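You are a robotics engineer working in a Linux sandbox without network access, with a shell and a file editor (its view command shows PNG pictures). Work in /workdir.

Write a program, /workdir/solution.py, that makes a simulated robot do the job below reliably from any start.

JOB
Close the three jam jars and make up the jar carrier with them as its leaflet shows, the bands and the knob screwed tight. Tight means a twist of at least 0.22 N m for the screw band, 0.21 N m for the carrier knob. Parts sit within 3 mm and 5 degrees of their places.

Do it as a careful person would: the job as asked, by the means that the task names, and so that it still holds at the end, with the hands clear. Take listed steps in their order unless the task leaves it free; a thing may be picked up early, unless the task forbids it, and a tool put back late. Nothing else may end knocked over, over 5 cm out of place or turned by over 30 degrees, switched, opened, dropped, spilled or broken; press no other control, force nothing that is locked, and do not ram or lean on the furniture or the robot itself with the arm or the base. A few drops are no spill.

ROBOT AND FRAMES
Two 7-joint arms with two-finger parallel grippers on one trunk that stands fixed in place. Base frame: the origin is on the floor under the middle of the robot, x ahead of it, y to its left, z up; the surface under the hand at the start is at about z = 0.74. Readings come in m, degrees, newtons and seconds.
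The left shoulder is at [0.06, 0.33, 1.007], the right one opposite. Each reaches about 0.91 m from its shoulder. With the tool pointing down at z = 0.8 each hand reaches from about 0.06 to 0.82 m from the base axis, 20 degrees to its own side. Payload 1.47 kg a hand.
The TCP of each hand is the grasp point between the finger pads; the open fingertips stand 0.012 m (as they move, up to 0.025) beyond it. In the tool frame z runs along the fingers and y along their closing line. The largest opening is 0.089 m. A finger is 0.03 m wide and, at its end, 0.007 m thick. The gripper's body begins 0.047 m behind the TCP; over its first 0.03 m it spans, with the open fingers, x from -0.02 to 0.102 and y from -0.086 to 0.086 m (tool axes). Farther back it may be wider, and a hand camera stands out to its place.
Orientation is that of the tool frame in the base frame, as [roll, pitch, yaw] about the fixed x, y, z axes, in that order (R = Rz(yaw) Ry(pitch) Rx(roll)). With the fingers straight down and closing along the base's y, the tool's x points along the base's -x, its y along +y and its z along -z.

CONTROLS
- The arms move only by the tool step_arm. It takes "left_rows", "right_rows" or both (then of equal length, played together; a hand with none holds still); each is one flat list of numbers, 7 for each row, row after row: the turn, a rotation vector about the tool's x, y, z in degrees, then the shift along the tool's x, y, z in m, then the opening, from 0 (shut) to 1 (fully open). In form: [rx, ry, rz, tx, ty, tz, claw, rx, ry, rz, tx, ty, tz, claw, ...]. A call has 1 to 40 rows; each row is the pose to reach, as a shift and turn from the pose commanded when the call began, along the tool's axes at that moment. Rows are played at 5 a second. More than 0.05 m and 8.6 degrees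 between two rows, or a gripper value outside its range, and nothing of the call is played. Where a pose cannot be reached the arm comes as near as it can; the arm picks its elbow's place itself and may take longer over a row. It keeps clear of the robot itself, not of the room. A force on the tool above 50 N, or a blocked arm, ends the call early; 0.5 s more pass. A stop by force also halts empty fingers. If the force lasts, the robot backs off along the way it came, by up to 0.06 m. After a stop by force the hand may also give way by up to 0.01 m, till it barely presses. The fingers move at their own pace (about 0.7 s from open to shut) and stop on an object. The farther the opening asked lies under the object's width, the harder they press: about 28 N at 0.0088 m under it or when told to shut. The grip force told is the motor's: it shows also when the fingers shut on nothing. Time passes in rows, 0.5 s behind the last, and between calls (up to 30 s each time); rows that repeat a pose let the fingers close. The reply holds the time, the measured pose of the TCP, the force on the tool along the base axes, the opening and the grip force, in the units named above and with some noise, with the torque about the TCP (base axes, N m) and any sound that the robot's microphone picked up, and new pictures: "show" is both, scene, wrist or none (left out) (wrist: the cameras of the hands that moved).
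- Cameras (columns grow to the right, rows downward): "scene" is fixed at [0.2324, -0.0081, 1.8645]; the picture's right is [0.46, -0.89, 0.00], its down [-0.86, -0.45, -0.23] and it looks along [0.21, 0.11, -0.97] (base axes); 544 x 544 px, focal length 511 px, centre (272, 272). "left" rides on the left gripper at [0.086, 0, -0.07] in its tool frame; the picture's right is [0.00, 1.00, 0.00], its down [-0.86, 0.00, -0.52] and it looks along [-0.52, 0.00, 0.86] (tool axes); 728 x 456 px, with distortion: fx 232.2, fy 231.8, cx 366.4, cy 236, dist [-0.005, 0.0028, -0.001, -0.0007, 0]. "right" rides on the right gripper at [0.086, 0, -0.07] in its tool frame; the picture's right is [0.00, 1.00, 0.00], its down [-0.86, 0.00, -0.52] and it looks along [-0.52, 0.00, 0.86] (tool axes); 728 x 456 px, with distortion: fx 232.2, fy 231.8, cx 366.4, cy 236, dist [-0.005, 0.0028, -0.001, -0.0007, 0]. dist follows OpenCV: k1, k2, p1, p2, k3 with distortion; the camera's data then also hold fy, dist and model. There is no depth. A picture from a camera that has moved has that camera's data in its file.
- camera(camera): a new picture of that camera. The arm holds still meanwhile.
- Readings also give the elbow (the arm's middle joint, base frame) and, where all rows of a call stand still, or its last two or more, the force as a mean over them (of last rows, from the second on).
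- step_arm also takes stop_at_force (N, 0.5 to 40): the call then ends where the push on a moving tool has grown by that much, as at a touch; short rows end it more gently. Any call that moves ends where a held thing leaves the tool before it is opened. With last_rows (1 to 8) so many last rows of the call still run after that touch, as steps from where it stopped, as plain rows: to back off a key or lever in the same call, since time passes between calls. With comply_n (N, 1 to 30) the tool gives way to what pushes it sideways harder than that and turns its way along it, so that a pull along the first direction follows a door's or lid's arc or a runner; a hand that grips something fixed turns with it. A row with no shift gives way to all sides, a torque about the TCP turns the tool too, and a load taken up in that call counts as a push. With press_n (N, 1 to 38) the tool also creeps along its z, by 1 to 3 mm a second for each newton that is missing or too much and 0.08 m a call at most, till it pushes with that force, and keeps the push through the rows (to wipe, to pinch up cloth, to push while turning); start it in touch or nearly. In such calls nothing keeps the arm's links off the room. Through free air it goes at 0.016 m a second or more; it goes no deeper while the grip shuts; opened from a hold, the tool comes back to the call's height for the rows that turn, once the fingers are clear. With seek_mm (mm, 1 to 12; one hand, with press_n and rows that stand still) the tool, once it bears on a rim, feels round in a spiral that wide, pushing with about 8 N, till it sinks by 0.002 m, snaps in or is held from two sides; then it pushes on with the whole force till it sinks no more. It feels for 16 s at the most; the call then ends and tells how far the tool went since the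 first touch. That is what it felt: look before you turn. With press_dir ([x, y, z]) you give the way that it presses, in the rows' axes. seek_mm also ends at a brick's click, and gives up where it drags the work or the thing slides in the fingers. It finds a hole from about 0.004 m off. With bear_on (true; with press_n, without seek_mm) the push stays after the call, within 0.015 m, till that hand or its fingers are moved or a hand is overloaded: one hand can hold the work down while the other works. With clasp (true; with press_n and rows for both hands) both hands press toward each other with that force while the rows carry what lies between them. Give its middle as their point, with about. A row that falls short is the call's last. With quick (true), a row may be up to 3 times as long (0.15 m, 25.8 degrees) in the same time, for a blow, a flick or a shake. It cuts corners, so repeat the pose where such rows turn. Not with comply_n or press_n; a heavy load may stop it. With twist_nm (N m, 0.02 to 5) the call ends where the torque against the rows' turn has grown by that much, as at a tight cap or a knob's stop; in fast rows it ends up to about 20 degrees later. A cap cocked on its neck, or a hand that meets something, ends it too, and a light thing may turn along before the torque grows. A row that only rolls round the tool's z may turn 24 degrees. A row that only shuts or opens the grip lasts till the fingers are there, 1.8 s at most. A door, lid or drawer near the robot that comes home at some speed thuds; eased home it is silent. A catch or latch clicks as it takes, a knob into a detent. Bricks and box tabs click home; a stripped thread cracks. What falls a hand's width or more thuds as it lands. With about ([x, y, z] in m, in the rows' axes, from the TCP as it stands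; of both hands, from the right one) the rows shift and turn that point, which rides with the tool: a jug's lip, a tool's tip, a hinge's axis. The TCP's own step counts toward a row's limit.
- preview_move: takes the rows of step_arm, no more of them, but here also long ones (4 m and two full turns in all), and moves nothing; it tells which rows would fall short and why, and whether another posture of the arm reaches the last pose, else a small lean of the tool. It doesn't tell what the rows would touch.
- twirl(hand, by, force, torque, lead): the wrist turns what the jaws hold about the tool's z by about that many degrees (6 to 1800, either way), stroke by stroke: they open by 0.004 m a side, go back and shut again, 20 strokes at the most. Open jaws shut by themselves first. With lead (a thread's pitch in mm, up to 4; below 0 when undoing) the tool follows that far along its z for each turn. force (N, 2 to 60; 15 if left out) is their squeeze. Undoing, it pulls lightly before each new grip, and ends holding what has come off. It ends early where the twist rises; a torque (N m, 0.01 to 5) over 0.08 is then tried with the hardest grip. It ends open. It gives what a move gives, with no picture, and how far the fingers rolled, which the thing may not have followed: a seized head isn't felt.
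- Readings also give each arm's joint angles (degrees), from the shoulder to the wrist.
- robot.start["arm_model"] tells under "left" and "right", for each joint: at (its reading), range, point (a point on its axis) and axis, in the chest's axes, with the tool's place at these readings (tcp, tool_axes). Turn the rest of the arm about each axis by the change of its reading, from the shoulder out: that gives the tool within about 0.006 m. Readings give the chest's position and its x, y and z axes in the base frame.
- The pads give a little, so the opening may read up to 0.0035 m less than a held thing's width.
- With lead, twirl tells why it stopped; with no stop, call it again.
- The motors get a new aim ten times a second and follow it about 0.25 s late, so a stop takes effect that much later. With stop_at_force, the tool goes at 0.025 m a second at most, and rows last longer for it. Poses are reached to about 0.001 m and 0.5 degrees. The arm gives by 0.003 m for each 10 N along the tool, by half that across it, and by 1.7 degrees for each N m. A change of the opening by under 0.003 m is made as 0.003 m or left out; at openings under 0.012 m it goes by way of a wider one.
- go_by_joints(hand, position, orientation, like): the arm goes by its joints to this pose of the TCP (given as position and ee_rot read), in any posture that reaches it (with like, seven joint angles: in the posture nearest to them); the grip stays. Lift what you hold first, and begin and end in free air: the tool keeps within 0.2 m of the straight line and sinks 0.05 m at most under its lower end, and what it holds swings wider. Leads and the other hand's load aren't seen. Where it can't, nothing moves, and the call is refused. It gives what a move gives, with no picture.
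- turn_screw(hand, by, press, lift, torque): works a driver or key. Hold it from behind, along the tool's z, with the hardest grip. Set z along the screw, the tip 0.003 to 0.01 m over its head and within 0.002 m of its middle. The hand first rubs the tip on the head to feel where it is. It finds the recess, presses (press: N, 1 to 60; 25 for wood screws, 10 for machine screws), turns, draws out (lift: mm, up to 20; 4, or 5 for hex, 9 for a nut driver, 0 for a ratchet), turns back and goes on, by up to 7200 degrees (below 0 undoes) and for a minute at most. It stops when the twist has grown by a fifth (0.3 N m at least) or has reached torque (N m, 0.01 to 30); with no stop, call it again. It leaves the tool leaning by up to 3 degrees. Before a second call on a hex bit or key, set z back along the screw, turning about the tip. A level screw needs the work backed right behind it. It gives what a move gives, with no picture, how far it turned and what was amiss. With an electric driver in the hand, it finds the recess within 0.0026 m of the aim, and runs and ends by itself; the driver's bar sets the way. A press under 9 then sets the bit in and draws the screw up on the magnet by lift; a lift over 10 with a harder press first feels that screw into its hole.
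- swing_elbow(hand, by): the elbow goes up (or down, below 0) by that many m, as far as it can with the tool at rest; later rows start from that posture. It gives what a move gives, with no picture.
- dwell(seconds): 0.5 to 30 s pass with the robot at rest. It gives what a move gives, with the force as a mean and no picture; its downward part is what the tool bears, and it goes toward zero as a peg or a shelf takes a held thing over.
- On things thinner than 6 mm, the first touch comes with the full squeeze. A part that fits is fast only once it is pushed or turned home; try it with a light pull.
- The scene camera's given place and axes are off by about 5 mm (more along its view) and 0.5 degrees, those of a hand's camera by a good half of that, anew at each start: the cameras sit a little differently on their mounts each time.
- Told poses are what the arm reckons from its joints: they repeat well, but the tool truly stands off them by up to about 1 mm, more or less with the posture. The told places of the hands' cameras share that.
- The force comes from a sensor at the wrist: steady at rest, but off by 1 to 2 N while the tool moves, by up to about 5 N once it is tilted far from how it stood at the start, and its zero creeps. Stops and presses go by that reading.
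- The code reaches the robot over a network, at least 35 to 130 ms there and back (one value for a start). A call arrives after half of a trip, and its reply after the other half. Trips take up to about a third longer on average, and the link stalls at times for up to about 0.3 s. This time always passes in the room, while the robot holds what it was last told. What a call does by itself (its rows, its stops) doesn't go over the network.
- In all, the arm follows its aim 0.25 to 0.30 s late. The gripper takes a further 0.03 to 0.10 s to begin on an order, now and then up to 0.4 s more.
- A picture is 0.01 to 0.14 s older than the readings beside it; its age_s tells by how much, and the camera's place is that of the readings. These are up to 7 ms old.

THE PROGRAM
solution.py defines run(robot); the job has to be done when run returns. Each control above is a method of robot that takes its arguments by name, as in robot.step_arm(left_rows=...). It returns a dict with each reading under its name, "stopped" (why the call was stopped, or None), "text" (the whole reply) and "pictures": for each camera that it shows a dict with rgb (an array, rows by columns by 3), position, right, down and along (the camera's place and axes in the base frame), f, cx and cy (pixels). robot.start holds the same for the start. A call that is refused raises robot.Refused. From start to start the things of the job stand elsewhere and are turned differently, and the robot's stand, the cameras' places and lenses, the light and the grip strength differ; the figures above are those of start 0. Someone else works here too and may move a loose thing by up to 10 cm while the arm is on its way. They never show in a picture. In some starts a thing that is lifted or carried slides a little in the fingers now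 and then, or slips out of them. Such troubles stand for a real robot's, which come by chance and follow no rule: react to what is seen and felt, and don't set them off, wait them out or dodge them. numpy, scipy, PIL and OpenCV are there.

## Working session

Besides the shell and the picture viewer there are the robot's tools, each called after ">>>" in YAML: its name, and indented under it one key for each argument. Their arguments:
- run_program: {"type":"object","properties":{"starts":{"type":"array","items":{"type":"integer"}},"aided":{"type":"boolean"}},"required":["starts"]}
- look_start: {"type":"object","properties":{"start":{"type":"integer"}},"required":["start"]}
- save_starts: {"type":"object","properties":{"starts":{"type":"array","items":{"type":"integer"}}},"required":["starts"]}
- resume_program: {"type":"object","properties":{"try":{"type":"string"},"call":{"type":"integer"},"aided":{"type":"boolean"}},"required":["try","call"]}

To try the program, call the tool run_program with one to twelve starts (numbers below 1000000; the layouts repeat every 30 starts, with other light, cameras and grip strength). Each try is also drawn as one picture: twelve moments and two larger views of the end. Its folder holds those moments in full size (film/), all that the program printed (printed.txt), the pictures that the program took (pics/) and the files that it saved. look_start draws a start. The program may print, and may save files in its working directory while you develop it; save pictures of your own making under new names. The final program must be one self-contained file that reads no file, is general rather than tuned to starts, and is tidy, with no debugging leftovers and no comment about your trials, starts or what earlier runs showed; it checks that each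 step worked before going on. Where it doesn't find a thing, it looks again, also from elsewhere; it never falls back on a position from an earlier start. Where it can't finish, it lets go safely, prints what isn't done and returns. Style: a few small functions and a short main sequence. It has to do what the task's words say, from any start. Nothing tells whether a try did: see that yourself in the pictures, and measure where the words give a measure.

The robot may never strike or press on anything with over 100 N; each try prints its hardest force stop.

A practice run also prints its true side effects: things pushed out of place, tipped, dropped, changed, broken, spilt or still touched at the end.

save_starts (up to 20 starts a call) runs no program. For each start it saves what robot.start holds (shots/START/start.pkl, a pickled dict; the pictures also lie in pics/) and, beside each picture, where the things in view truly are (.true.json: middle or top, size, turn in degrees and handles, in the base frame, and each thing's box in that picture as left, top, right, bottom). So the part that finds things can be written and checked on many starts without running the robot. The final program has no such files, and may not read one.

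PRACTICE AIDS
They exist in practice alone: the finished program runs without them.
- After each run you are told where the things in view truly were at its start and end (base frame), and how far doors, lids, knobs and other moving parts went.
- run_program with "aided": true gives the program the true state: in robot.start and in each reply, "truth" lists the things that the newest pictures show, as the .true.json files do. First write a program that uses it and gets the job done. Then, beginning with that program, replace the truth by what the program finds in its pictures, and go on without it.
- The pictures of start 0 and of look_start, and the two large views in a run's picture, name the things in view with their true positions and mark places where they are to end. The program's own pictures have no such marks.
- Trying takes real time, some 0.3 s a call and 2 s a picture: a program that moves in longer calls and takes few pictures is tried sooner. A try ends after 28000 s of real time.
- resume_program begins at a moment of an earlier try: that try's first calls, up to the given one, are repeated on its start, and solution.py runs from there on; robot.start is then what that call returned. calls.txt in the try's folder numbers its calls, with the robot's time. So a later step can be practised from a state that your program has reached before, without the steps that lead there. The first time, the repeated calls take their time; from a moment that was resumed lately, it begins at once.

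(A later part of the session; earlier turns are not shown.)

View /workdir/t.png

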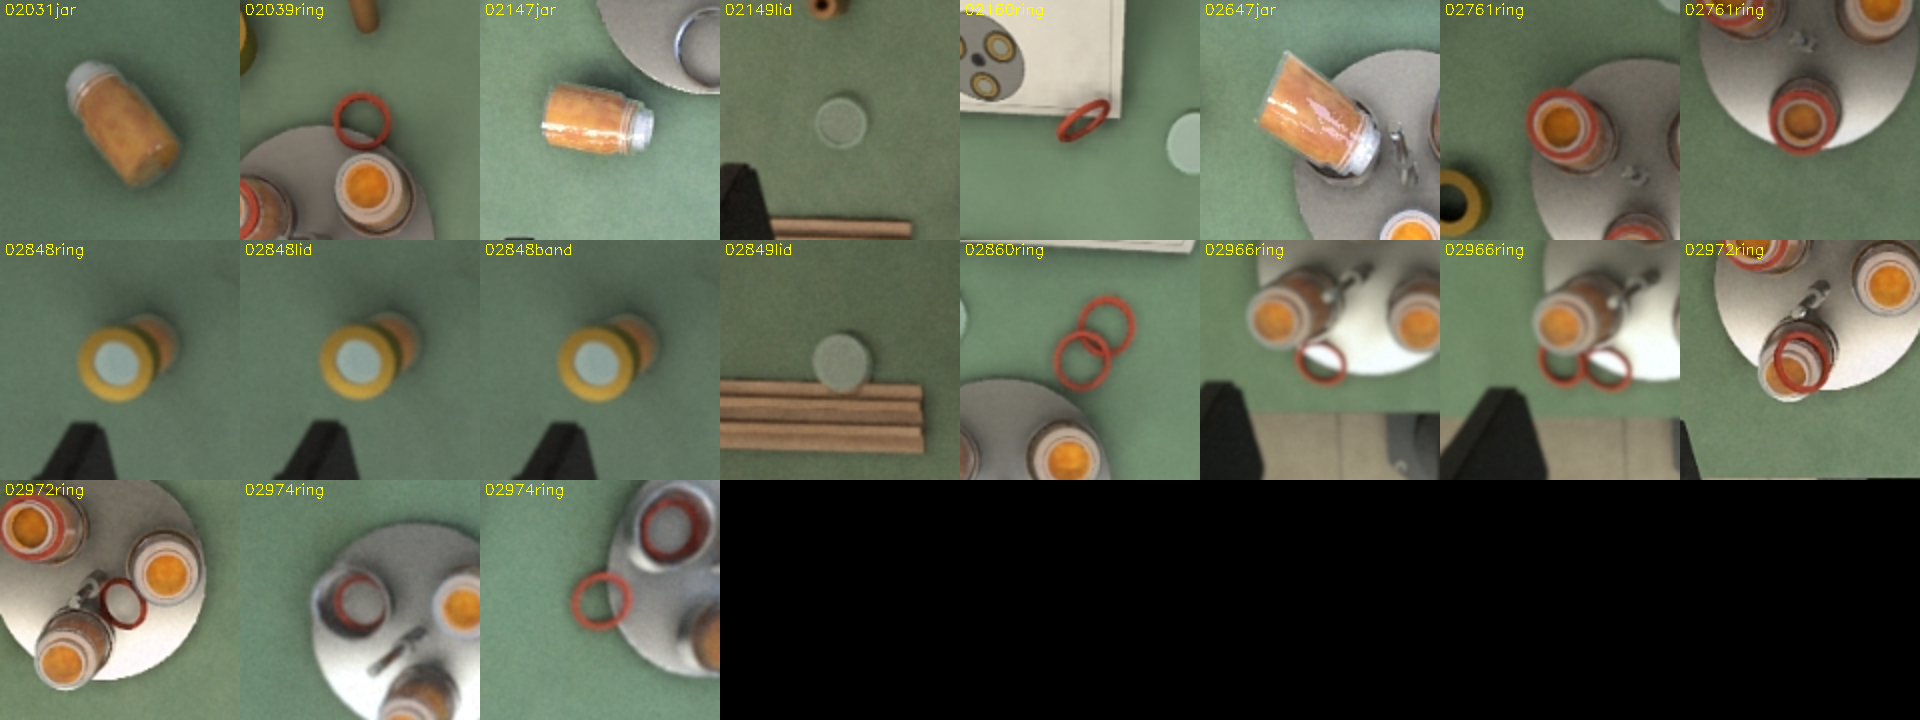

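```bash
cd /workdir && wc -l src/*.py && cat build.sh exp.sh && cat src/a_head.py src/c_see.py
```

```text
   87 src/a_head.py
  213 src/b_hand.py
  136 src/c_fit.py
  135 src/c_see.py
   58 src/c_stray.py
   91 src/d_plan.py
  154 src/e_bench.py
  350 src/f_job.py
   89 src/z_aided.py
   78 src/z_dev.py
 1391 total
#!/bin/bash
cd /workdir/src; cat a_head.py c_see.py c_fit.py c_stray.py b_hand.py d_plan.py e_bench.py f_job.py > ../solution.py
[ "$1" = dev ] && cat z_dev.py >> ../solution.py
cd ..; python -c "import ast;ast.parse(open('solution.py').read())"; wc -l solution.py
#!/bin/bash
# builds solution.py from the sources, the logger and an experiment that defines trial(job)
cd /workdir; ./build.sh dev >/dev/null
cat >> solution.py <<'F'
def make_up(self): trial(self)
Job.make_up=make_up
F
cat $1 >> solution.py; python -c "import ast;ast.parse(open('solution.py').read())"
"""Closes three jam jars and makes up the jar carrier, in the order of its leaflet."""
from contextlib import suppress
from dataclasses import dataclass
from itertools import product

import cv2
import numpy as np
from scipy.optimize import differential_evolution, least_squares
from scipy.spatial.transform import Rotation

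UP = np.array([0.0, 0.0, 1.0])
TABLE = 0.74
POST_TOP = TABLE + 0.147
POCKET_CIRCLE = 0.062
FULL_OPENING = 0.0887
WALL_GRIP = 0.0191
BOARD_TOP = 0.014
RING_DROP = 0.01
THREAD = 0.0065
CLEARANCE = 0.015
SAG = 0.03
SIDEWAYS_JOINTS = [-10, 15, 0, 126, 85, 96, 38]


@dataclass(frozen=True)
class Kind:
    count: int
    radius: float
    height: float
    grip: float      # height of the TCP over the foot
    opening: float   # of the fingers on their way down to it
    width: float     # as the shut fingers read it
    hover: float     # height of the foot over the table while the camera looks past it onto its seat
    entry: float     # the same where it first can meet its seat
    seat: float      # the same once it is put on


KINDS = {
    'closed jar': Kind(0, 0.029, 0.093, 0.097, 0.070, 0.0565, 0.041, 0.026, 0.008),
    'jar': Kind(3, 0.029, 0.084, 0.060, 0.072, 0.0577, 0.041, 0.026, 0.008),
    'ring': Kind(3, 0.0245, 0.004, 0.025, 0.022, 0.0108, 0.147, 0.092, 0.092),
    'lid': Kind(3, 0.0245, 0.012, 0.0245, 0.062, 0.0483, 0.147, 0.092, 0.086),
    'band': Kind(3, 0.0285, 0.027, 0.035, 0.070, 0.0565, 0.113, 0.098, 0.080),
    'sleeve': Kind(1, 0.011, 0.060, 0.060, 0.036, 0.0213, 0.162, 0.147, 0.075),
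    'knob': Kind(1, 0.016, 0.030, 0.038, 0.046, 0.0312, 0.162, 0.147, 0.142),
}


@dataclass(eq=False)
class Thing:
    kind: str
    foot: np.ndarray
    yaw: float = 0.0


class Trouble(Exception):
    """A step did not work; the text tells why."""


def heading(angle):
    return np.array([np.cos(np.radians(angle)), np.sin(np.radians(angle)), 0.0])


def azimuth(vector):
    return np.degrees(np.arctan2(vector[1], vector[0]))


def wrap(angle):
    return (angle + 180) % 360 - 180


def turned(vector):
    return Rotation.from_rotvec(vector, degrees=True).as_matrix()


def rotvec(matrix):
    return Rotation.from_matrix(matrix).as_rotvec(degrees=True)


def level(point, z):
    return np.array([point[0], point[1], z])


def apart(a, b):
    return np.hypot(a[0] - b[0], a[1] - b[1])




# Bounds on redness, blueness and lightness: logarithms, measured from the table's own green.
COLOURS = {
    'table': ((-0.08, -0.09, -0.9), (0.09, 0.07, 0.4)),
    'jam': ((0.47, -9, -0.6), (9, -0.2, 9)),
    'glass': ((0.1, -0.2, -0.25), (0.45, 0.3, 9)),
    'red': ((0.6, -0.25, -9), (9, 0.2, 9)),
    'pale': ((-0.05, 0.07, 0.06), (0.13, 0.3, 9)),
    'glare': ((-0.05, -0.1, 0.33), (0.3, 0.35, 9)),
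    'gold': ((0.2, -9, -0.7), (0.52, -0.38, 9)),
    'brass': ((0.15, -9, -9), (0.5, -0.45, 9)),
    'shine': ((0.1, -9, 0.15), (0.5, -0.1, 9)),
    'shade': ((-9, -9, -9), (9, 9, -0.6)),
    'brown': ((0.36, -0.45, -1.3), (0.58, -0.08, 0.1)),
    'black': ((0.08, 0.06, -9), (0.32, 0.4, -0.12)),
    'steel': ((0.12, 0.05, -0.9), (0.3, 0.35, 9)),
    'wood': ((0.28, -0.2, -1.2), (0.6, 0.08, 0.4)),
    'paper': ((0.12, 0.05, 0.1), (0.3, 0.3, 9)),
}


def disc(height, *radii, count=12):
    return np.array([r * heading(360 * (k + 0.5 * i) / count) + height * UP
                     for i, r in enumerate(radii) for k in range(count)])


def grid(*axes):
    return np.stack(np.meshgrid(*axes, indexing='ij'), axis=-1).reshape(-1, len(axes))


def on_leaflet(ups, sides):
    return np.array([[0.73 * up, side, up] for up in ups for side in sides])


# Marks that tell a thing: colours, the points where they show, and the share of them that is ample.
MARKS = {
    'jar': [('glass', disc(0.077, 0.018, 0.022), 0.8),
            ('jam', np.r_[disc(0.075, 0.007, count=6), disc(0.025, 0.012, count=6)], 0.35),
            ('jam glass wood', np.r_[disc(0.012, 0.019), disc(0.075, 0.023)], 1),
            ('table', np.r_[disc(0.01, 0.037), disc(0.075, 0.034)], 0.6)],
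    'ring': [('red', disc(0.003, 0.0215, 0.023), 1),
             ('wood table steel', disc(0.003, 0.012, 0.032), 0.8)],
    'lid': [('pale glare', disc(0.012, 0.008, 0.02), 1),
            ('table', disc(0.01, 0.032, 0.038), 0.8)],
    'band': [('gold shine glare', disc(0.027, 0.021, 0.025), 1),
             ('shade', disc(0.027, 0.004, 0.011, count=6), 0.8),
             ('table', disc(0.02, 0.04, 0.046), 0.5)],
    'closed jar': [('gold shine glare', disc(0.093, 0.021, 0.025), 0.9),
                   ('pale glare', disc(0.09, 0.004, 0.011, count=6), 0.9),
                   ('jam brass', np.r_[disc(0.02, 0.02), disc(0.07, 0.026)], 0.6)],
    'sleeve': [('brown', np.r_[disc(0.058, 0.007, count=6), disc(0.03, 0.005, count=6), disc(0.006, 0.005, count=6)], 1),
               ('table', disc(0.06, 0.018, 0.023), 0.7),
               ('table', disc(0.005, 0.02, 0.025), 0.7)],
    'knob': [('black', disc(0.027, 0.005, 0.012, count=6), 1),
             ('table', disc(0.025, 0.024, 0.03), 0.85)],
    'carrier': [('steel jam glass gold pale red', disc(0.008, 0.05, 0.094, count=18), 0.9),
                ('table', disc(0.008, 0.108, 0.116, count=18), 0.85)],
    'board': [('wood red', disc(0.01, 0.008, 0.024), 1),
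              ('wood red', grid(np.linspace(-0.117, 0.117, 9), [-0.022, 0, 0.022], [0.01]), 1),
              ('table', np.r_[grid(np.linspace(-0.11, 0.11, 6), [-0.042, 0.042], [0.005]),
                              grid([-0.137, 0.137], [-0.02, 0, 0.02], [0.005])], 0.95)],
    'leaflet': [('paper', on_leaflet([0.012, 0.03], np.linspace(-0.2, 0.2, 11)), 1),
                ('table', np.r_[grid([-0.012], np.linspace(-0.2, 0.2, 11), [0]),
                                on_leaflet([0.005, 0.015], [-0.225, 0.225])], 1)],
}


class View:
    """A picture with the place that it was taken from, put right by what is known of the camera's mount."""

    def __init__(self, picture, mount=np.zeros(6)):
        self.focal = np.array([picture['f'], picture.get('fy', picture['f'])])
        self.centre = np.array([picture['cx'], picture['cy']]) - 0.5
        self.told = np.array(picture['position']), np.array([picture[k] for k in ('right', 'down', 'along')]).T
        self.remount(mount)
        matrix = np.c_[np.r_[np.diag(self.focal), [[0, 0]]], [*self.centre, 1]]
        rgb = cv2.undistort(np.float32(picture['rgb']), matrix, np.array(picture.get('dist', [0.0] * 5)))
        red, green, blue = cv2.split(np.log(rgb + 4))
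        tint = np.dstack([red - green, blue - green, green])
        greens = tint[(red + blue - 2 * green < -0.25) & (red - green < -0.03) & (green > 3.8)]
        self.tint = tint - np.median(greens if len(greens) else tint.reshape(-1, 3), axis=0)
        self.smooth = cv2.GaussianBlur(np.log(rgb + 20), (0, 0), 0.7)

    def remount(self, mount):
        self.eye = self.told[0] + self.told[1] @ mount[:3]
        self.axes = self.told[1] @ turned(mount[3:])

    def pixels(self, points):
        seen = (points - self.eye) @ self.axes
        return seen[..., :2] / np.maximum(seen[..., 2:], 0.001) * self.focal + self.centre

    @staticmethod
    def sample(image, pixels):
        """The image at these pixels, or zero outside it."""
        flat = np.float32(pixels).reshape(-1, 2)
        table = np.resize(flat, (len(flat) // 1024 + 1, 1024, 2))
        values = cv2.remap(image, table, None, cv2.INTER_LINEAR).reshape(-1, *image.shape[2:])
        return values[:len(flat)].reshape(*pixels.shape[:-1], *image.shape[2:])

    def mask(self, colours):
        return np.max([cv2.inRange(self.tint, *COLOURS[c]) for c in colours.split()], axis=0)

    def share(self, colours, points):
        """The share of the points (last axis but one) that show one of the colours."""
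        return self.sample(self.mask(colours), self.pixels(points)).mean(axis=-1) / 255

    def likeness(self, kind, feet, yaw=0):
        """How much a thing of this kind seems to stand at each of the places, from 0 to 1."""
        score = np.ones(len(feet))
        for colours, points, ample in MARKS[kind]:
            alive = score > 0.15
            if alive.any():
                share = self.share(colours, feet[alive, None] + points @ turned(UP * yaw).T)
                score[alive] *= np.minimum(share / ample, 0.9 + 0.1 * share)
        return score * (score > 0.15)


def find(views, kind, height=0.0, yaws=(0,)):
    """The things of a kind that two or more views agree on, the surest first."""
    xs, ys = np.arange(0.22, 0.95, 0.004), np.arange(-0.65, 0.75, 0.004)
    feet = grid(xs, ys, [TABLE + height])
    colours, points, _ = MARKS[kind][0]
    hopeful = np.max([view.share(colours, feet[:, None] + points[::4]) for view in views], axis=0) > 0.3
    scores, maps = [], np.zeros((len(views), len(xs), len(ys)))
    for yaw in yaws:
        maps.reshape(len(views), -1)[:, hopeful] = [view.likeness(kind, feet[hopeful], yaw) for view in views]
        agreed = np.sort([cv2.dilate(m, np.ones((5, 5))) for m in maps], axis=0)[-2:].mean(axis=0)
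        scores.append((agreed + 0.05 * cv2.blur(np.sum(maps ** 2, axis=0), (3, 3))).ravel())
    best, things = np.max(scores, axis=0), []
    while best.max() > 0.75:
        k = best.argmax()
        things.append(Thing(kind, feet[k], yaws[np.argmax([score[k] for score in scores])]))
        best[np.linalg.norm(feet - feet[k], axis=1) < 0.04] = 0
    return things
```

```bash
cd /workdir && cat src/c_fit.py src/c_stray.py
```

```text
# Edges of the parts, as circles: radius, height, and 1 where only the half that faces the camera shows, -1 the other.
EDGES = {
    'jar': [(0.0152, 0.084, 0), (0.0247, 0.074, 0), (0.019, 0.074, 1)],
    'ring': [(0.0245, 0.004, -1), (0.0246, 0.0007, 1), (0.0198, 0.0036, 1), (0.0197, 0.001, -1)],
    'lid': [(0.0237, 0.012, -1), (0.0242, 0.010, 1), (0.0245, 0, 1)],
    'band': [(0.0287, 0.027, 0), (0.017, 0.027, 0)],
    'closed jar': [(0.0287, 0.093, 0), (0.017, 0.093, 0)],
    'sleeve': [(0.0111, 0.06, 0), (0.0043, 0.0587, 0), (0.0108, 0, 1)],
    'knob': [(0.0121, 0.0303, 0), (0.0154, 0.027, -1), (0.0154, 0.0157, 1)],
    'carrier': [(0.0997, 0.008, 0)],
    'pocket': [(0.0344, 0.027, 0), (0.0306, 0.024, 0)],
    'mouth': [(0.0152, 0.084, 0)],
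}


def outline(view, kind, foot, frame=np.eye(3)):
    """Points on the edges of a thing that show in the view, each with the way out from it."""
    points = []
    for radius, height, side in EDGES[kind]:
        outward = disc(0, 1, count=int(24 + 600 * radius)) @ frame.T
        circle = foot + radius * outward + height * frame[:, 2]
        facing = np.sum(outward * (view.eye - circle), axis=1)
        points.append(np.stack([circle, outward], axis=1)[side * facing >= 0])
    return np.concatenate(points)


def across(view, edges, axis):
    """The direction in the picture that crosses each edge."""
    along = view.pixels(edges[:, 0] + 0.001 * np.cross(axis, edges[:, 1])) - view.pixels(edges[:, 0])
    return along[:, ::-1] * [1, -1] / np.linalg.norm(along, axis=1, keepdims=True)


def contrast(view, pixels, normals):
    step = view.sample(view.smooth, pixels + 0.7 * normals) - view.sample(view.smooth, pixels - 0.7 * normals)
    tint = step - step.mean(axis=-1, keepdims=True)
    inside = ((pixels > 4) & (pixels < np.array(view.smooth.shape[1::-1]) - 5)).all(axis=-1)
    return np.linalg.norm(step + 2 * tint, axis=-1) * inside


def trace(view, pixels, normals):
    """The nearest sharp edge across each pixel, and whether there is one."""
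    steps = np.linspace(-2.5, 2.5, 51)
    profile = contrast(view, pixels[:, None] + steps[:, None] * normals[:, None], normals[:, None])
    peak = (profile * np.exp(-steps ** 2 / 18)).argmax(axis=1)
    near = abs(steps - steps[peak][:, None]) < 1
    weight = np.maximum(profile - 0.8 * profile[np.arange(len(peak)), peak][:, None], 0) * near + 1e-9
    offset = weight @ steps / weight.sum(axis=1)
    return pixels + offset[:, None] * normals, (profile.max(axis=1) > 0.05) & (abs(offset) < 2)


def displaced(points, pivot, changes):
    """The points after each of the changes, given as a shift and a turn about the pivot."""
    return (points - pivot) @ turned(changes[..., 3:]).swapaxes(-1, -2) + pivot + changes[..., None, :3]


def fit_edges(view, edges, pivot, freedoms, axis=UP):
    """Lays edges onto the picture. A freedom is the largest change of one kind that may be needed.

    Tells the change, and the share of the edges that the picture bears out."""
    freedoms, points, normals = np.array(freedoms), edges[:, 0], across(view, edges, axis)
    swept = np.linalg.norm(view.pixels(displaced(points, pivot, 0.01 * freedoms)) - view.pixels(points), axis=-1)
    tried = grid(*(np.linspace(-1, 1, 2 * int(s * 100 / 1.5) + 3) for s in swept.mean(axis=1)))
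    strength = contrast(view, view.pixels(displaced(points[::2], pivot, tried @ freedoms)), normals[::2])
    amounts = tried[(strength / (strength + 0.15)).mean(axis=1).argmax()]

    def misses(amounts):
        return np.sum((view.pixels(displaced(points, pivot, amounts @ freedoms)) - found) * normals, axis=1) * sharp

    for _ in range(3):
        found, sharp = trace(view, view.pixels(displaced(points, pivot, amounts @ freedoms)), normals)
        amounts = least_squares(misses, amounts, loss='cauchy', f_scale=0.5).x
    return amounts @ freedoms, np.mean(sharp & (abs(misses(amounts)) < 0.7))


def sideways(span):
    return [[span, 0, 0, 0, 0, 0], [0, span, 0, 0, 0, 0]]


def calibrate(views, things):
    """The error in a hand camera's mount, from how the things shift between its views."""
    mount, shifts = np.zeros(6), np.zeros((len(things), 3))
    for span in (0.012, 0.003):
        sightings = []
        for view, (k, thing) in product(views, enumerate(things)):
            view.remount(mount)
            foot = thing.foot + shifts[k]
            if view.likeness(thing.kind, foot + grid(*[np.linspace(-span, span, 7)] * 2, [0])).max() > 0.7:
                edges = outline(view, thing.kind, foot)
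                change, share = fit_edges(view, edges, foot, sideways(span))
                normals = across(view, edges, UP)
                found, sharp = trace(view, view.pixels(edges[:, 0] + change[:3]), normals)
                if share > 0.5:
                    sightings.append((view, k, edges[sharp, 0] - shifts[k], found[sharp], normals[sharp]))

        def misses(unknown):
            for view in views:
                view.remount(unknown[:6] * [0.001, 0.001, 0.001, 0.1, 0.1, 0.1])
            moved = np.c_[unknown[6:].reshape(-1, 2) / 1000, np.zeros(len(things))]
            return np.concatenate([unknown / 10, *(np.sum((view.pixels(points + moved[k]) - found) * normals, axis=1)
                                                   for view, k, points, found, normals in sightings)])

        unknown = least_squares(misses, np.zeros(6 + 2 * len(things)), loss='soft_l1', f_scale=0.5).x
        mount = unknown[:6] * [0.001, 0.001, 0.001, 0.1, 0.1, 0.1]
        shifts[:, :2] = unknown[6:].reshape(-1, 2) / 1000
    return mount


def locate(view, kind, foot, span, least=0.33):
    """Where a standing thing is, judged by its edges, or None if too few of them show near that place."""
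    change, share = fit_edges(view, outline(view, kind, foot), foot, sideways(span))
    return foot + change[:3] if share > least and abs(change).max() < 1.3 * span else None


def seated(view, kind, foot):
    """Where a part is that should be on its seat at this place, or None if it is not."""
    colours, points, _ = MARKS[kind][0]
    fits = [fit_edges(view, outline(view, kind, foot), foot, sideways(span)) for span in (0.002, 0.005)]
    change, share = max(fits, key=lambda fit: fit[1] - 30 * np.linalg.norm(fit[0]))
    shift = change[:3] * (share > 0.42)
    coloured = view.share(colours, foot + shift + points)
    there = coloured > 0.8 if kind == 'lid' else coloured > 0.4 and share > 0.42
    return foot + shift if there and np.linalg.norm(shift) < 0.007 else None


def spot(view, kind, foot, span):
    """Like locate, for a thing that stands free and is first picked out by its colours."""
    feet = foot + grid(*[np.linspace(-span, span, 41)] * 2, [0])
    scores = view.likeness(kind, feet)
    if scores.max() < 0.4:
        return locate(view, kind, foot, 0.012, 0.6)
    near = (scores > 0.9 * scores.max()) & (np.linalg.norm(feet - feet[scores.argmax()], axis=1) < 0.015)
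    return locate(view, kind, feet[near].mean(axis=0), 0.01)


# The body of each part, whichever way it lies: colours, and points just inside it where they show.
BODIES = {
    'jar': [('jam', np.r_[disc(0.008, 0.023), disc(0.048, 0.023)]), ('glass', disc(0.08, 0.016))],
    'closed jar': [('jam', np.r_[disc(0.008, 0.023), disc(0.048, 0.023)]), ('brass', disc(0.089, 0.026))],
    'ring': [('red', disc(0.002, 0.0222, 0.0222))],
    'lid': [('pale', np.r_[disc(0.002, 0.022), disc(0.01, 0.022, 0.008)])],
    'band': [('brass', np.r_[disc(0.002, 0.027), disc(0.025, 0.027)])],
    'sleeve': [('brown', np.r_[disc(0.002, 0.009), disc(0.03, 0.009), disc(0.058, 0.009)])],
    'knob': [('black', np.r_[disc(0.002, 0.006), disc(0.018, 0.014), disc(0.027, 0.013)])],
}


def unexplained(view, kind, things):
    """The pixels of a part's colour that none of the known parts of that colour accounts for."""
    colours = BODIES[kind][0][0]
    mask = view.mask(colours)
    for thing in things:
        if thing.kind in (kind, 'closed jar'):
            size = KINDS[thing.kind]
            hull = view.pixels(thing.foot + np.r_[disc(0, size.radius + 0.006), disc(size.height, size.radius + 0.006)])
            if abs(hull).max() < 1500:
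                cv2.fillConvexPoly(mask, cv2.convexHull(np.int32(hull)), 0)
    return mask


def stray_places(views, kind, things, places):
    """Those of the places where the views show a patch of a part's colour and size, the surest first."""
    radius = KINDS[kind].radius
    inside, around = disc(0, 0.5 * radius, 0.9 * radius, count=8), disc(0, 0.06, count=8)
    votes = np.zeros(len(places))
    for view in views:
        mask = cv2.blur(unexplained(view, kind, things), (3, 3)) / 255
        within, without = (view.sample(mask, view.pixels(places[:, None] + p)).mean(axis=1) for p in (inside, around))
        votes += np.sqrt(np.maximum(within - 2 * without, 0))
    for _ in range(3):
        best = places[votes.argmax()]
        if votes.max() > 1:
            yield best
        votes[np.linalg.norm((places - best)[:, :2], axis=1) < 0.06] = 0


def fit_stray(views, kind, things, near):
    """The middle and the axis of a part that lies anyhow near this place, and how badly they fit the views."""
    marks = [(points - KINDS[kind].height / 2 * UP, view, view.mask(colours) if k else unexplained(view, kind, things))
             for (k, (colours, points)), view in product(enumerate(BODIES[kind]), views)]
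    nearness = [3 / (3 + cv2.distanceTransform(255 - mask, cv2.DIST_L2, 5)) for _, _, mask in marks]

    def misfit(poses):
        frames = Rotation.from_euler('yz', poses[3:].T, degrees=True).as_matrix()
        return 1 - np.concatenate([view.sample(image, view.pixels(poses[:3].T[:, None] + points @ frames.swapaxes(1, 2)))
                                   for image, (points, view, _) in zip(nearness, marks)], axis=1).mean(axis=1)

    bounds = [*((v - 0.04, v + 0.04) for v in near[:2]), (TABLE, TABLE + 0.13), (-180, 180), (-180, 180)]
    fit = differential_evolution(misfit, bounds, popsize=60, maxiter=200, tol=0.001, polish=False,
                                 vectorized=True, updating='deferred')
    return fit.x[:3], Rotation.from_euler('yz', fit.x[3:], degrees=True).apply(UP), fit.fun
```

```bash
cd /workdir && cat src/b_hand.py src/d_plan.py
```

```text
def tool_frame(turn, tilt=0.0):
    """Fingers down, the camera on the side `turn`, the fingers swung that way by `tilt`."""
    return turned(UP * turn) @ turned([0, -tilt, 0]) @ np.diag([1.0, -1.0, -1.0])


def level_frame(way):
    """Fingers level and pointing this way, the camera under them."""
    return tool_frame(way + 180, -89.5)


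@dataclass
class Hold:
    """How a thing lies in the fingers."""
    part: Thing
    lie: np.ndarray    # its top along the tool's x, y and z, and the tilt of the tool that keeps it upright
    bias: np.ndarray   # what the picture adds to that

    def frame(self):
        return tool_frame(0, self.lie[3]).T

    def foot(self):
        return self.lie[:3] - KINDS[self.part.kind].height * self.frame()[:, 2]


class Hand:
    def __init__(self, robot, side):
        self.robot, self.side = robot, side
        self.sign = 1 if side == 'left' else -1
        self.shoulder = np.array([0.06, 0.33 * self.sign, 1.007])
        self.mount = np.zeros(6)
        self.opening = FULL_OPENING
        self.parked = False
        self.hold = None
        self.read(robot.start)
        self.aim, self.aim_frame = self.position, self.frame

    def read(self, reply):
        self.position = np.array(reply[self.side + '_position'])
        self.frame = Rotation.from_euler('xyz', reply[self.side + '_ee_rot'], degrees=True).as_matrix()
        self.force = np.array(reply[self.side + '_contact_force'])
        self.twist = reply[self.side + '_wrist_torque'][2]
        self.width = reply[self.side + '_width']
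        self.joints = reply[self.side + '_joint angles']
        return reply.get('stopped')

    def check_hold(self):
        if self.hold and self.width < 0.005:
            kind, self.hold = self.hold.part.kind, None
            raise Trouble(f'the {kind} slipped out of the fingers')

    def look(self):
        return View(self.robot.camera(camera=self.side)['pictures'][self.side], self.mount)

    def see_hold(self, view, span):
        """The lie of the held thing as the view shows it, and the share of its edges that bear this out."""
        hold, (x, y, z) = self.hold, self.frame.T
        frame, top = self.frame @ hold.frame(), self.position + self.frame @ hold.lie[:3]
        edges = outline(view, hold.part.kind, top - KINDS[hold.part.kind].height * frame[:, 2], frame)
        freedoms = [[*x * span, 0, 0, 0], [*y * 0.0015, 0, 0, 0], [*z * span, 0, 0, 0], [0, 0, 0, *y * span * 1500]]
        change, share = fit_edges(view, edges, top, freedoms, frame[:, 2])
        return hold.lie + [*change[:3] @ self.frame, -change[3:] @ y] - hold.bias, share

    def review_hold(self, view):
        """Takes note if the held thing has slid in the fingers."""
        hold = self.hold
        lie, share = max((self.see_hold(view, span) for span in (0.002, 0.012)), key=lambda seen: seen[1])
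        if share < 0.45 or abs(self.width - KINDS[hold.part.kind].width) > 0.003:
            hold.lie[2] += SAG
            raise Trouble(f'the {hold.part.kind} lies askew in the fingers')
        if np.any(abs(lie - hold.lie) > [0.0012, 0.0012, 0.0015, 2]):
            hold.lie = lie

    def play(self, rows, **options):
        """Plays rows of (turn, shift, opening) and tells why they were stopped, if they were."""
        flat = [float(v) for turn, shift, opening in rows for v in (*turn, *shift, min(opening / FULL_OPENING, 1))]
        stopped = self.read(self.robot.step_arm(**{self.side + '_rows': flat}, **options))
        turn, shift, self.opening = rows[-1]
        self.aim, self.aim_frame = self.aim + self.aim_frame @ shift, self.aim_frame @ turned(turn)
        if stopped or np.linalg.norm(self.aim - self.position) > 0.004 or abs(self.aim_frame - self.frame).max() > 0.04:
            self.aim, self.aim_frame = self.position, self.frame
        self.parked = False
        self.check_hold()
        return stopped

    def grip(self, opening):
        self.play([(np.zeros(3), np.zeros(3), opening)] * 3)

    def let_go(self, kind):
        self.hold = None
        self.grip(0.017 if kind == 'ring' else KINDS[kind].width + 0.01)

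    def wrist_angle(self, position, turn):
        return wrap(turn - azimuth(position - self.shoulder))

    def reaches(self, position, frame):
        wrist = position - 0.247 * frame[:, 2] - self.shoulder
        outward = wrist - (wrist @ frame[:, 2]) * frame[:, 2]
        return 0.2 < np.linalg.norm(wrist - 0.076 * outward / np.linalg.norm(outward)) < 0.642

    def leaning(self, position, frame):
        """The frame, leant outward just as far as it takes to reach the position."""
        axis = heading(azimuth(position - self.shoulder) - 90)
        frames = (turned(axis * lean) @ frame for lean in range(45))
        return next((f for f in frames if self.reaches(position, f)), frame)

    def posture(self, position, frame):
        """A pose as numbers that can be blended: position, lean, and turn on the wrist's own scale."""
        normal = np.cross(-UP, frame[:, 2])
        lean = normal / np.sinc(np.arccos(np.clip(-frame[2, 2], -1, 1)) / np.pi) * 180 / np.pi
        turn = azimuth(turned(-lean) @ frame[:, 0])
        return np.r_[position, lean, azimuth(position - self.shoulder) + self.wrist_angle(position, turn)]

    def follow(self, poses, step=0.04, **options):
        """Passes through poses with the fingers roughly down, never through the wrist's end stop."""
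        path = [self.posture(self.aim, self.aim_frame)]
        for position, frame in poses:
            goal = self.posture(position, self.leaning(position, frame))
            way = goal - path[-1]
            count = int(max(np.linalg.norm(way[:3]) / step, (np.linalg.norm(way[3:6]) + abs(way[6])) / 8)) + 1
            path += list(np.linspace(path[-1], goal, count + 1)[1:])
        path = path[1:] + 2 * path[-1:]
        for first in range(0, len(path), 40):
            back = self.aim_frame.T
            rows = [(rotvec(back @ turned(at[3:6]) @ tool_frame(at[6])), back @ (at[:3] - self.aim), self.opening)
                    for at in path[first:first + 40]]
            stopped = self.play(rows, **options)
            self.aim = self.aim + 0.3 * (self.position - self.aim)
            self.aim_frame = turned(0.3 * rotvec(self.frame @ self.aim_frame.T)) @ self.aim_frame
            if stopped:
                return stopped

    def move(self, position, frame=None, **options):
        return self.follow([(position, self.aim_frame if frame is None else frame)], **options)

    def settle(self, position, frame):
        """Moves, and works off what the arm misses the pose by."""
        for _ in range(3):
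            self.move(position, frame)
            if apart(self.position, position) < 0.0007:
                return

    def slide(self, shift, **options):
        """Shifts the tool from where it is told to be, whichever way it points."""
        count = int(np.linalg.norm(shift) / 0.04) + 1
        shares = np.minimum(np.arange(1, count + 3) / count, 1)
        return self.play([(np.zeros(3), self.aim_frame.T @ shift * s, self.opening) for s in shares], **options)

    def travel(self, position, frame, height):
        """Goes up to a free height, across, and down to the position."""
        if self.position[2] < height - 0.005:
            self.move(level(self.position, height))
        self.move(level(position, max(height, position[2])), frame)
        if position[2] < height - 0.005:
            return self.move(position, frame, stop_at_force=10)

    def swing_to(self, position, frame, joints):
        """Goes by the joints; the search for a way is repeated if it finds none."""
        angles = Rotation.from_matrix(frame).as_euler('xyz', degrees=True)
        for _ in range(5):
            with suppress(self.robot.Refused):
                self.read(self.robot.go_by_joints(hand=self.side, position=[float(v) for v in position],
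                                                  orientation=[float(v) for v in angles], like=joints))
                self.aim, self.aim_frame, self.parked = np.array(position), frame, False
                return
        raise Trouble(f'the {self.side} arm finds no way')

    def park(self):
        if not self.parked:
            if self.position[2] < TABLE + 0.25:
                self.move(level(self.position, TABLE + 0.26))
            self.swing_to([0.28, 0.58 * self.sign, TABLE + 0.31], tool_frame(0), [-49, -20, 0, 125, 0, 75, -49])
            self.parked = True

    def stroke(self, angle, step, press, **options):
        """Shuts the fingers, bears down a little and turns clockwise by the angle."""
        down = UP * press
        rolls = np.linspace(0, angle, int(np.ceil(angle / step)) + 1)
        self.grip(0)
        if self.width < 0.02:
            self.grip(0.06)
            raise Trouble('there is nothing to turn between the fingers')
        return self.play([(UP * roll, down, 0) for roll in (*rolls, angle, angle)], **options)

    def wring(self):
        """Turns on in small steps till the twist is ample, and tells the highest twist felt."""
        highest = 0
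        for _ in range(15):
            self.play([(UP * 2, np.zeros(3), 0)])
            highest = max(highest, self.twist)
            if highest > 0.4:
                break
        return highest

    def run_on(self, position, turn, length):
        for _ in range(int(np.ceil(800 / length))):
            self.move(position, tool_frame(turn))
            self.stroke(length, 24, 0.004)
            self.let_go('band')

    def tighten(self, kind, position, turn, length, strokes, step):
        for _ in range(strokes):
            self.move(position, tool_frame(turn))
            twist = self.wring() if self.stroke(length, step, 0.0015, twist_nm=0.15) else 0
            self.let_go(kind)
            if twist > 0.25:
                return
        raise Trouble(f'the {kind} does not get tight')

    def seek(self):
        """Feels round for the way down past a rim; tells how far the tool went."""
        before, down = self.position, [float(v) for v in self.aim_frame.T @ -UP]
        self.play([(np.zeros(3), np.zeros(3), 0)] * 10, press_n=8, seek_mm=4, press_dir=down)
        return self.position - before
def box(xs, ys, zs):
    axes = (np.linspace(a, b, int((b - a) / 0.008) + 2) for a, b in (xs, ys))
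    return np.array(list(product(*axes, zs)))


def gripper_points(opening):
    """Points on the underside of the gripper, in the tool's frame."""
    half = opening / 2
    tip = np.interp(opening, [0.022, 0.049, 0.07, FULL_OPENING], [0.025, 0.023, 0.018, 0.012])
    finger = np.r_[box((-0.015, 0.015), (half, half + 0.008), [tip]),
                   box((-0.015, 0.015), (half, half + 0.014), [tip - 0.025]),
                   box((-0.015, 0.015), (half, half + 0.028), [-0.022]),
                   box((-0.018, 0.018), (half, half + 0.045), [-0.036]),
                   box((-0.02, 0.02), (0, half), [-0.047]),
                   box((0.02, 0.102), (0, 0.025), [-0.047]),
                   box((-0.042, 0.042), (0, 0.045), [-0.08, -0.14])]
    return np.r_[finger, finger * [1, -1, 1]]


def pockets(carrier):
    return [carrier.foot + POCKET_CIRCLE * heading(carrier.yaw + 120 * k) for k in range(3)]


def columns(thing):
    """The upright cylinders (x, y, radius, top) that hold a thing."""
    x, y, z = thing.foot
    if thing.kind == 'carrier':
        return [(x, y, 0.1, z + 0.008), (x, y, 0.008, z + 0.075), (x, y, 0.004, POST_TOP)] + \
               [(*p[:2], 0.034, z + 0.026) for p in pockets(thing)]
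    if thing.kind == 'board':
        return [(*(thing.foot + s * heading(thing.yaw))[:2], 0.036, z + 0.014) for s in np.linspace(-0.1, 0.1, 7)]
    return [(x, y, KINDS[thing.kind].radius, z + KINDS[thing.kind].height)]


def room(points, things):
    """How far each point is from the nearest thing, which it has to pass over or beside."""
    leaflets = [t for t in things if t.kind == 'leaflet']
    x, y, radius, top = np.array([c for t in things if t not in leaflets for c in columns(t)]).T
    beside = np.hypot(points[:, :1] - x, points[:, 1:2] - y) - radius
    free = np.maximum(beside, points[:, 2:] - top).min(axis=1)
    for leaflet in leaflets:
        back, side, up = ((points - leaflet.foot) @ turned(UP * leaflet.yaw)).T
        face = np.maximum(-back, 0.59 * up - 0.81 * back)
        free = np.minimum(free, np.max([face, abs(side) - 0.21, up - 0.265], axis=0))
    return free


def headroom(clouds, things):
    """How far each cloud of points has to be raised to clear the things."""
    rises = np.zeros(len(clouds))
    for step in 0.2 / 2 ** np.arange(1, 7):
        raised = clouds + (rises + step)[:, None, None] * UP
        rises += step * (room(raised.reshape(-1, 3), things).reshape(len(clouds), -1).min(axis=1) < CLEARANCE)
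    return rises


def hold_offset(kind, tilt):
    """Where the foot of a part lies in the frame of the tool that has taken it with this tilt."""
    height = KINDS[kind].grip + 0.011 * np.sin(np.radians(tilt))
    return tool_frame(0, tilt).T @ [0, WALL_GRIP * (kind == 'ring'), -height]


def fit_of_turns(hand, kind, foot, tilt, turns, things):
    """For each turn of the hand at a part: the room that the gripper has, or -1 out of reach."""
    points, rooms = gripper_points(KINDS[kind].opening), []
    for turn in turns:
        frame = tool_frame(turn, tilt)
        position = foot - frame @ hold_offset(kind, tilt)
        can = abs(hand.wrist_angle(position, turn)) < 160 and hand.reaches(position + 0.02 * UP, frame)
        rooms.append(room(position + points @ frame.T, things).min() if can else -1)
    return np.array(rooms)


def best_turn(hand, kind, foot, tilt, things, turns=np.arange(-180, 180, 10)):
    """The turn of the hand that suits a part at this place best, and its cost."""
    rooms = fit_of_turns(hand, kind, foot, tilt, turns, things)
    costs = np.maximum(0.02 - rooms, 0) * 100 + abs(hand.wrist_angle(foot, turns)) / 400
    costs[rooms < 0.002] = np.inf
    return turns[costs.argmin()], costs.min()


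def longest_stroke(hand, kind, foot, things, most):
    """The turn at which the longest free clockwise stroke at a part begins, and its length."""
    turns = azimuth(foot - hand.shoulder) + np.arange(155, -156, -5)
    free = fit_of_turns(hand, kind, foot, 0, turns, things) > 0.004
    runs = np.split(np.arange(len(turns)), np.flatnonzero(np.diff(free)) + 1)
    run = max(runs, key=lambda r: len(r) * free[r[0]])
    length = min(5 * (len(run) - 1), most) * free[run[0]]
    return turns[run].mean() + length / 2, length
```

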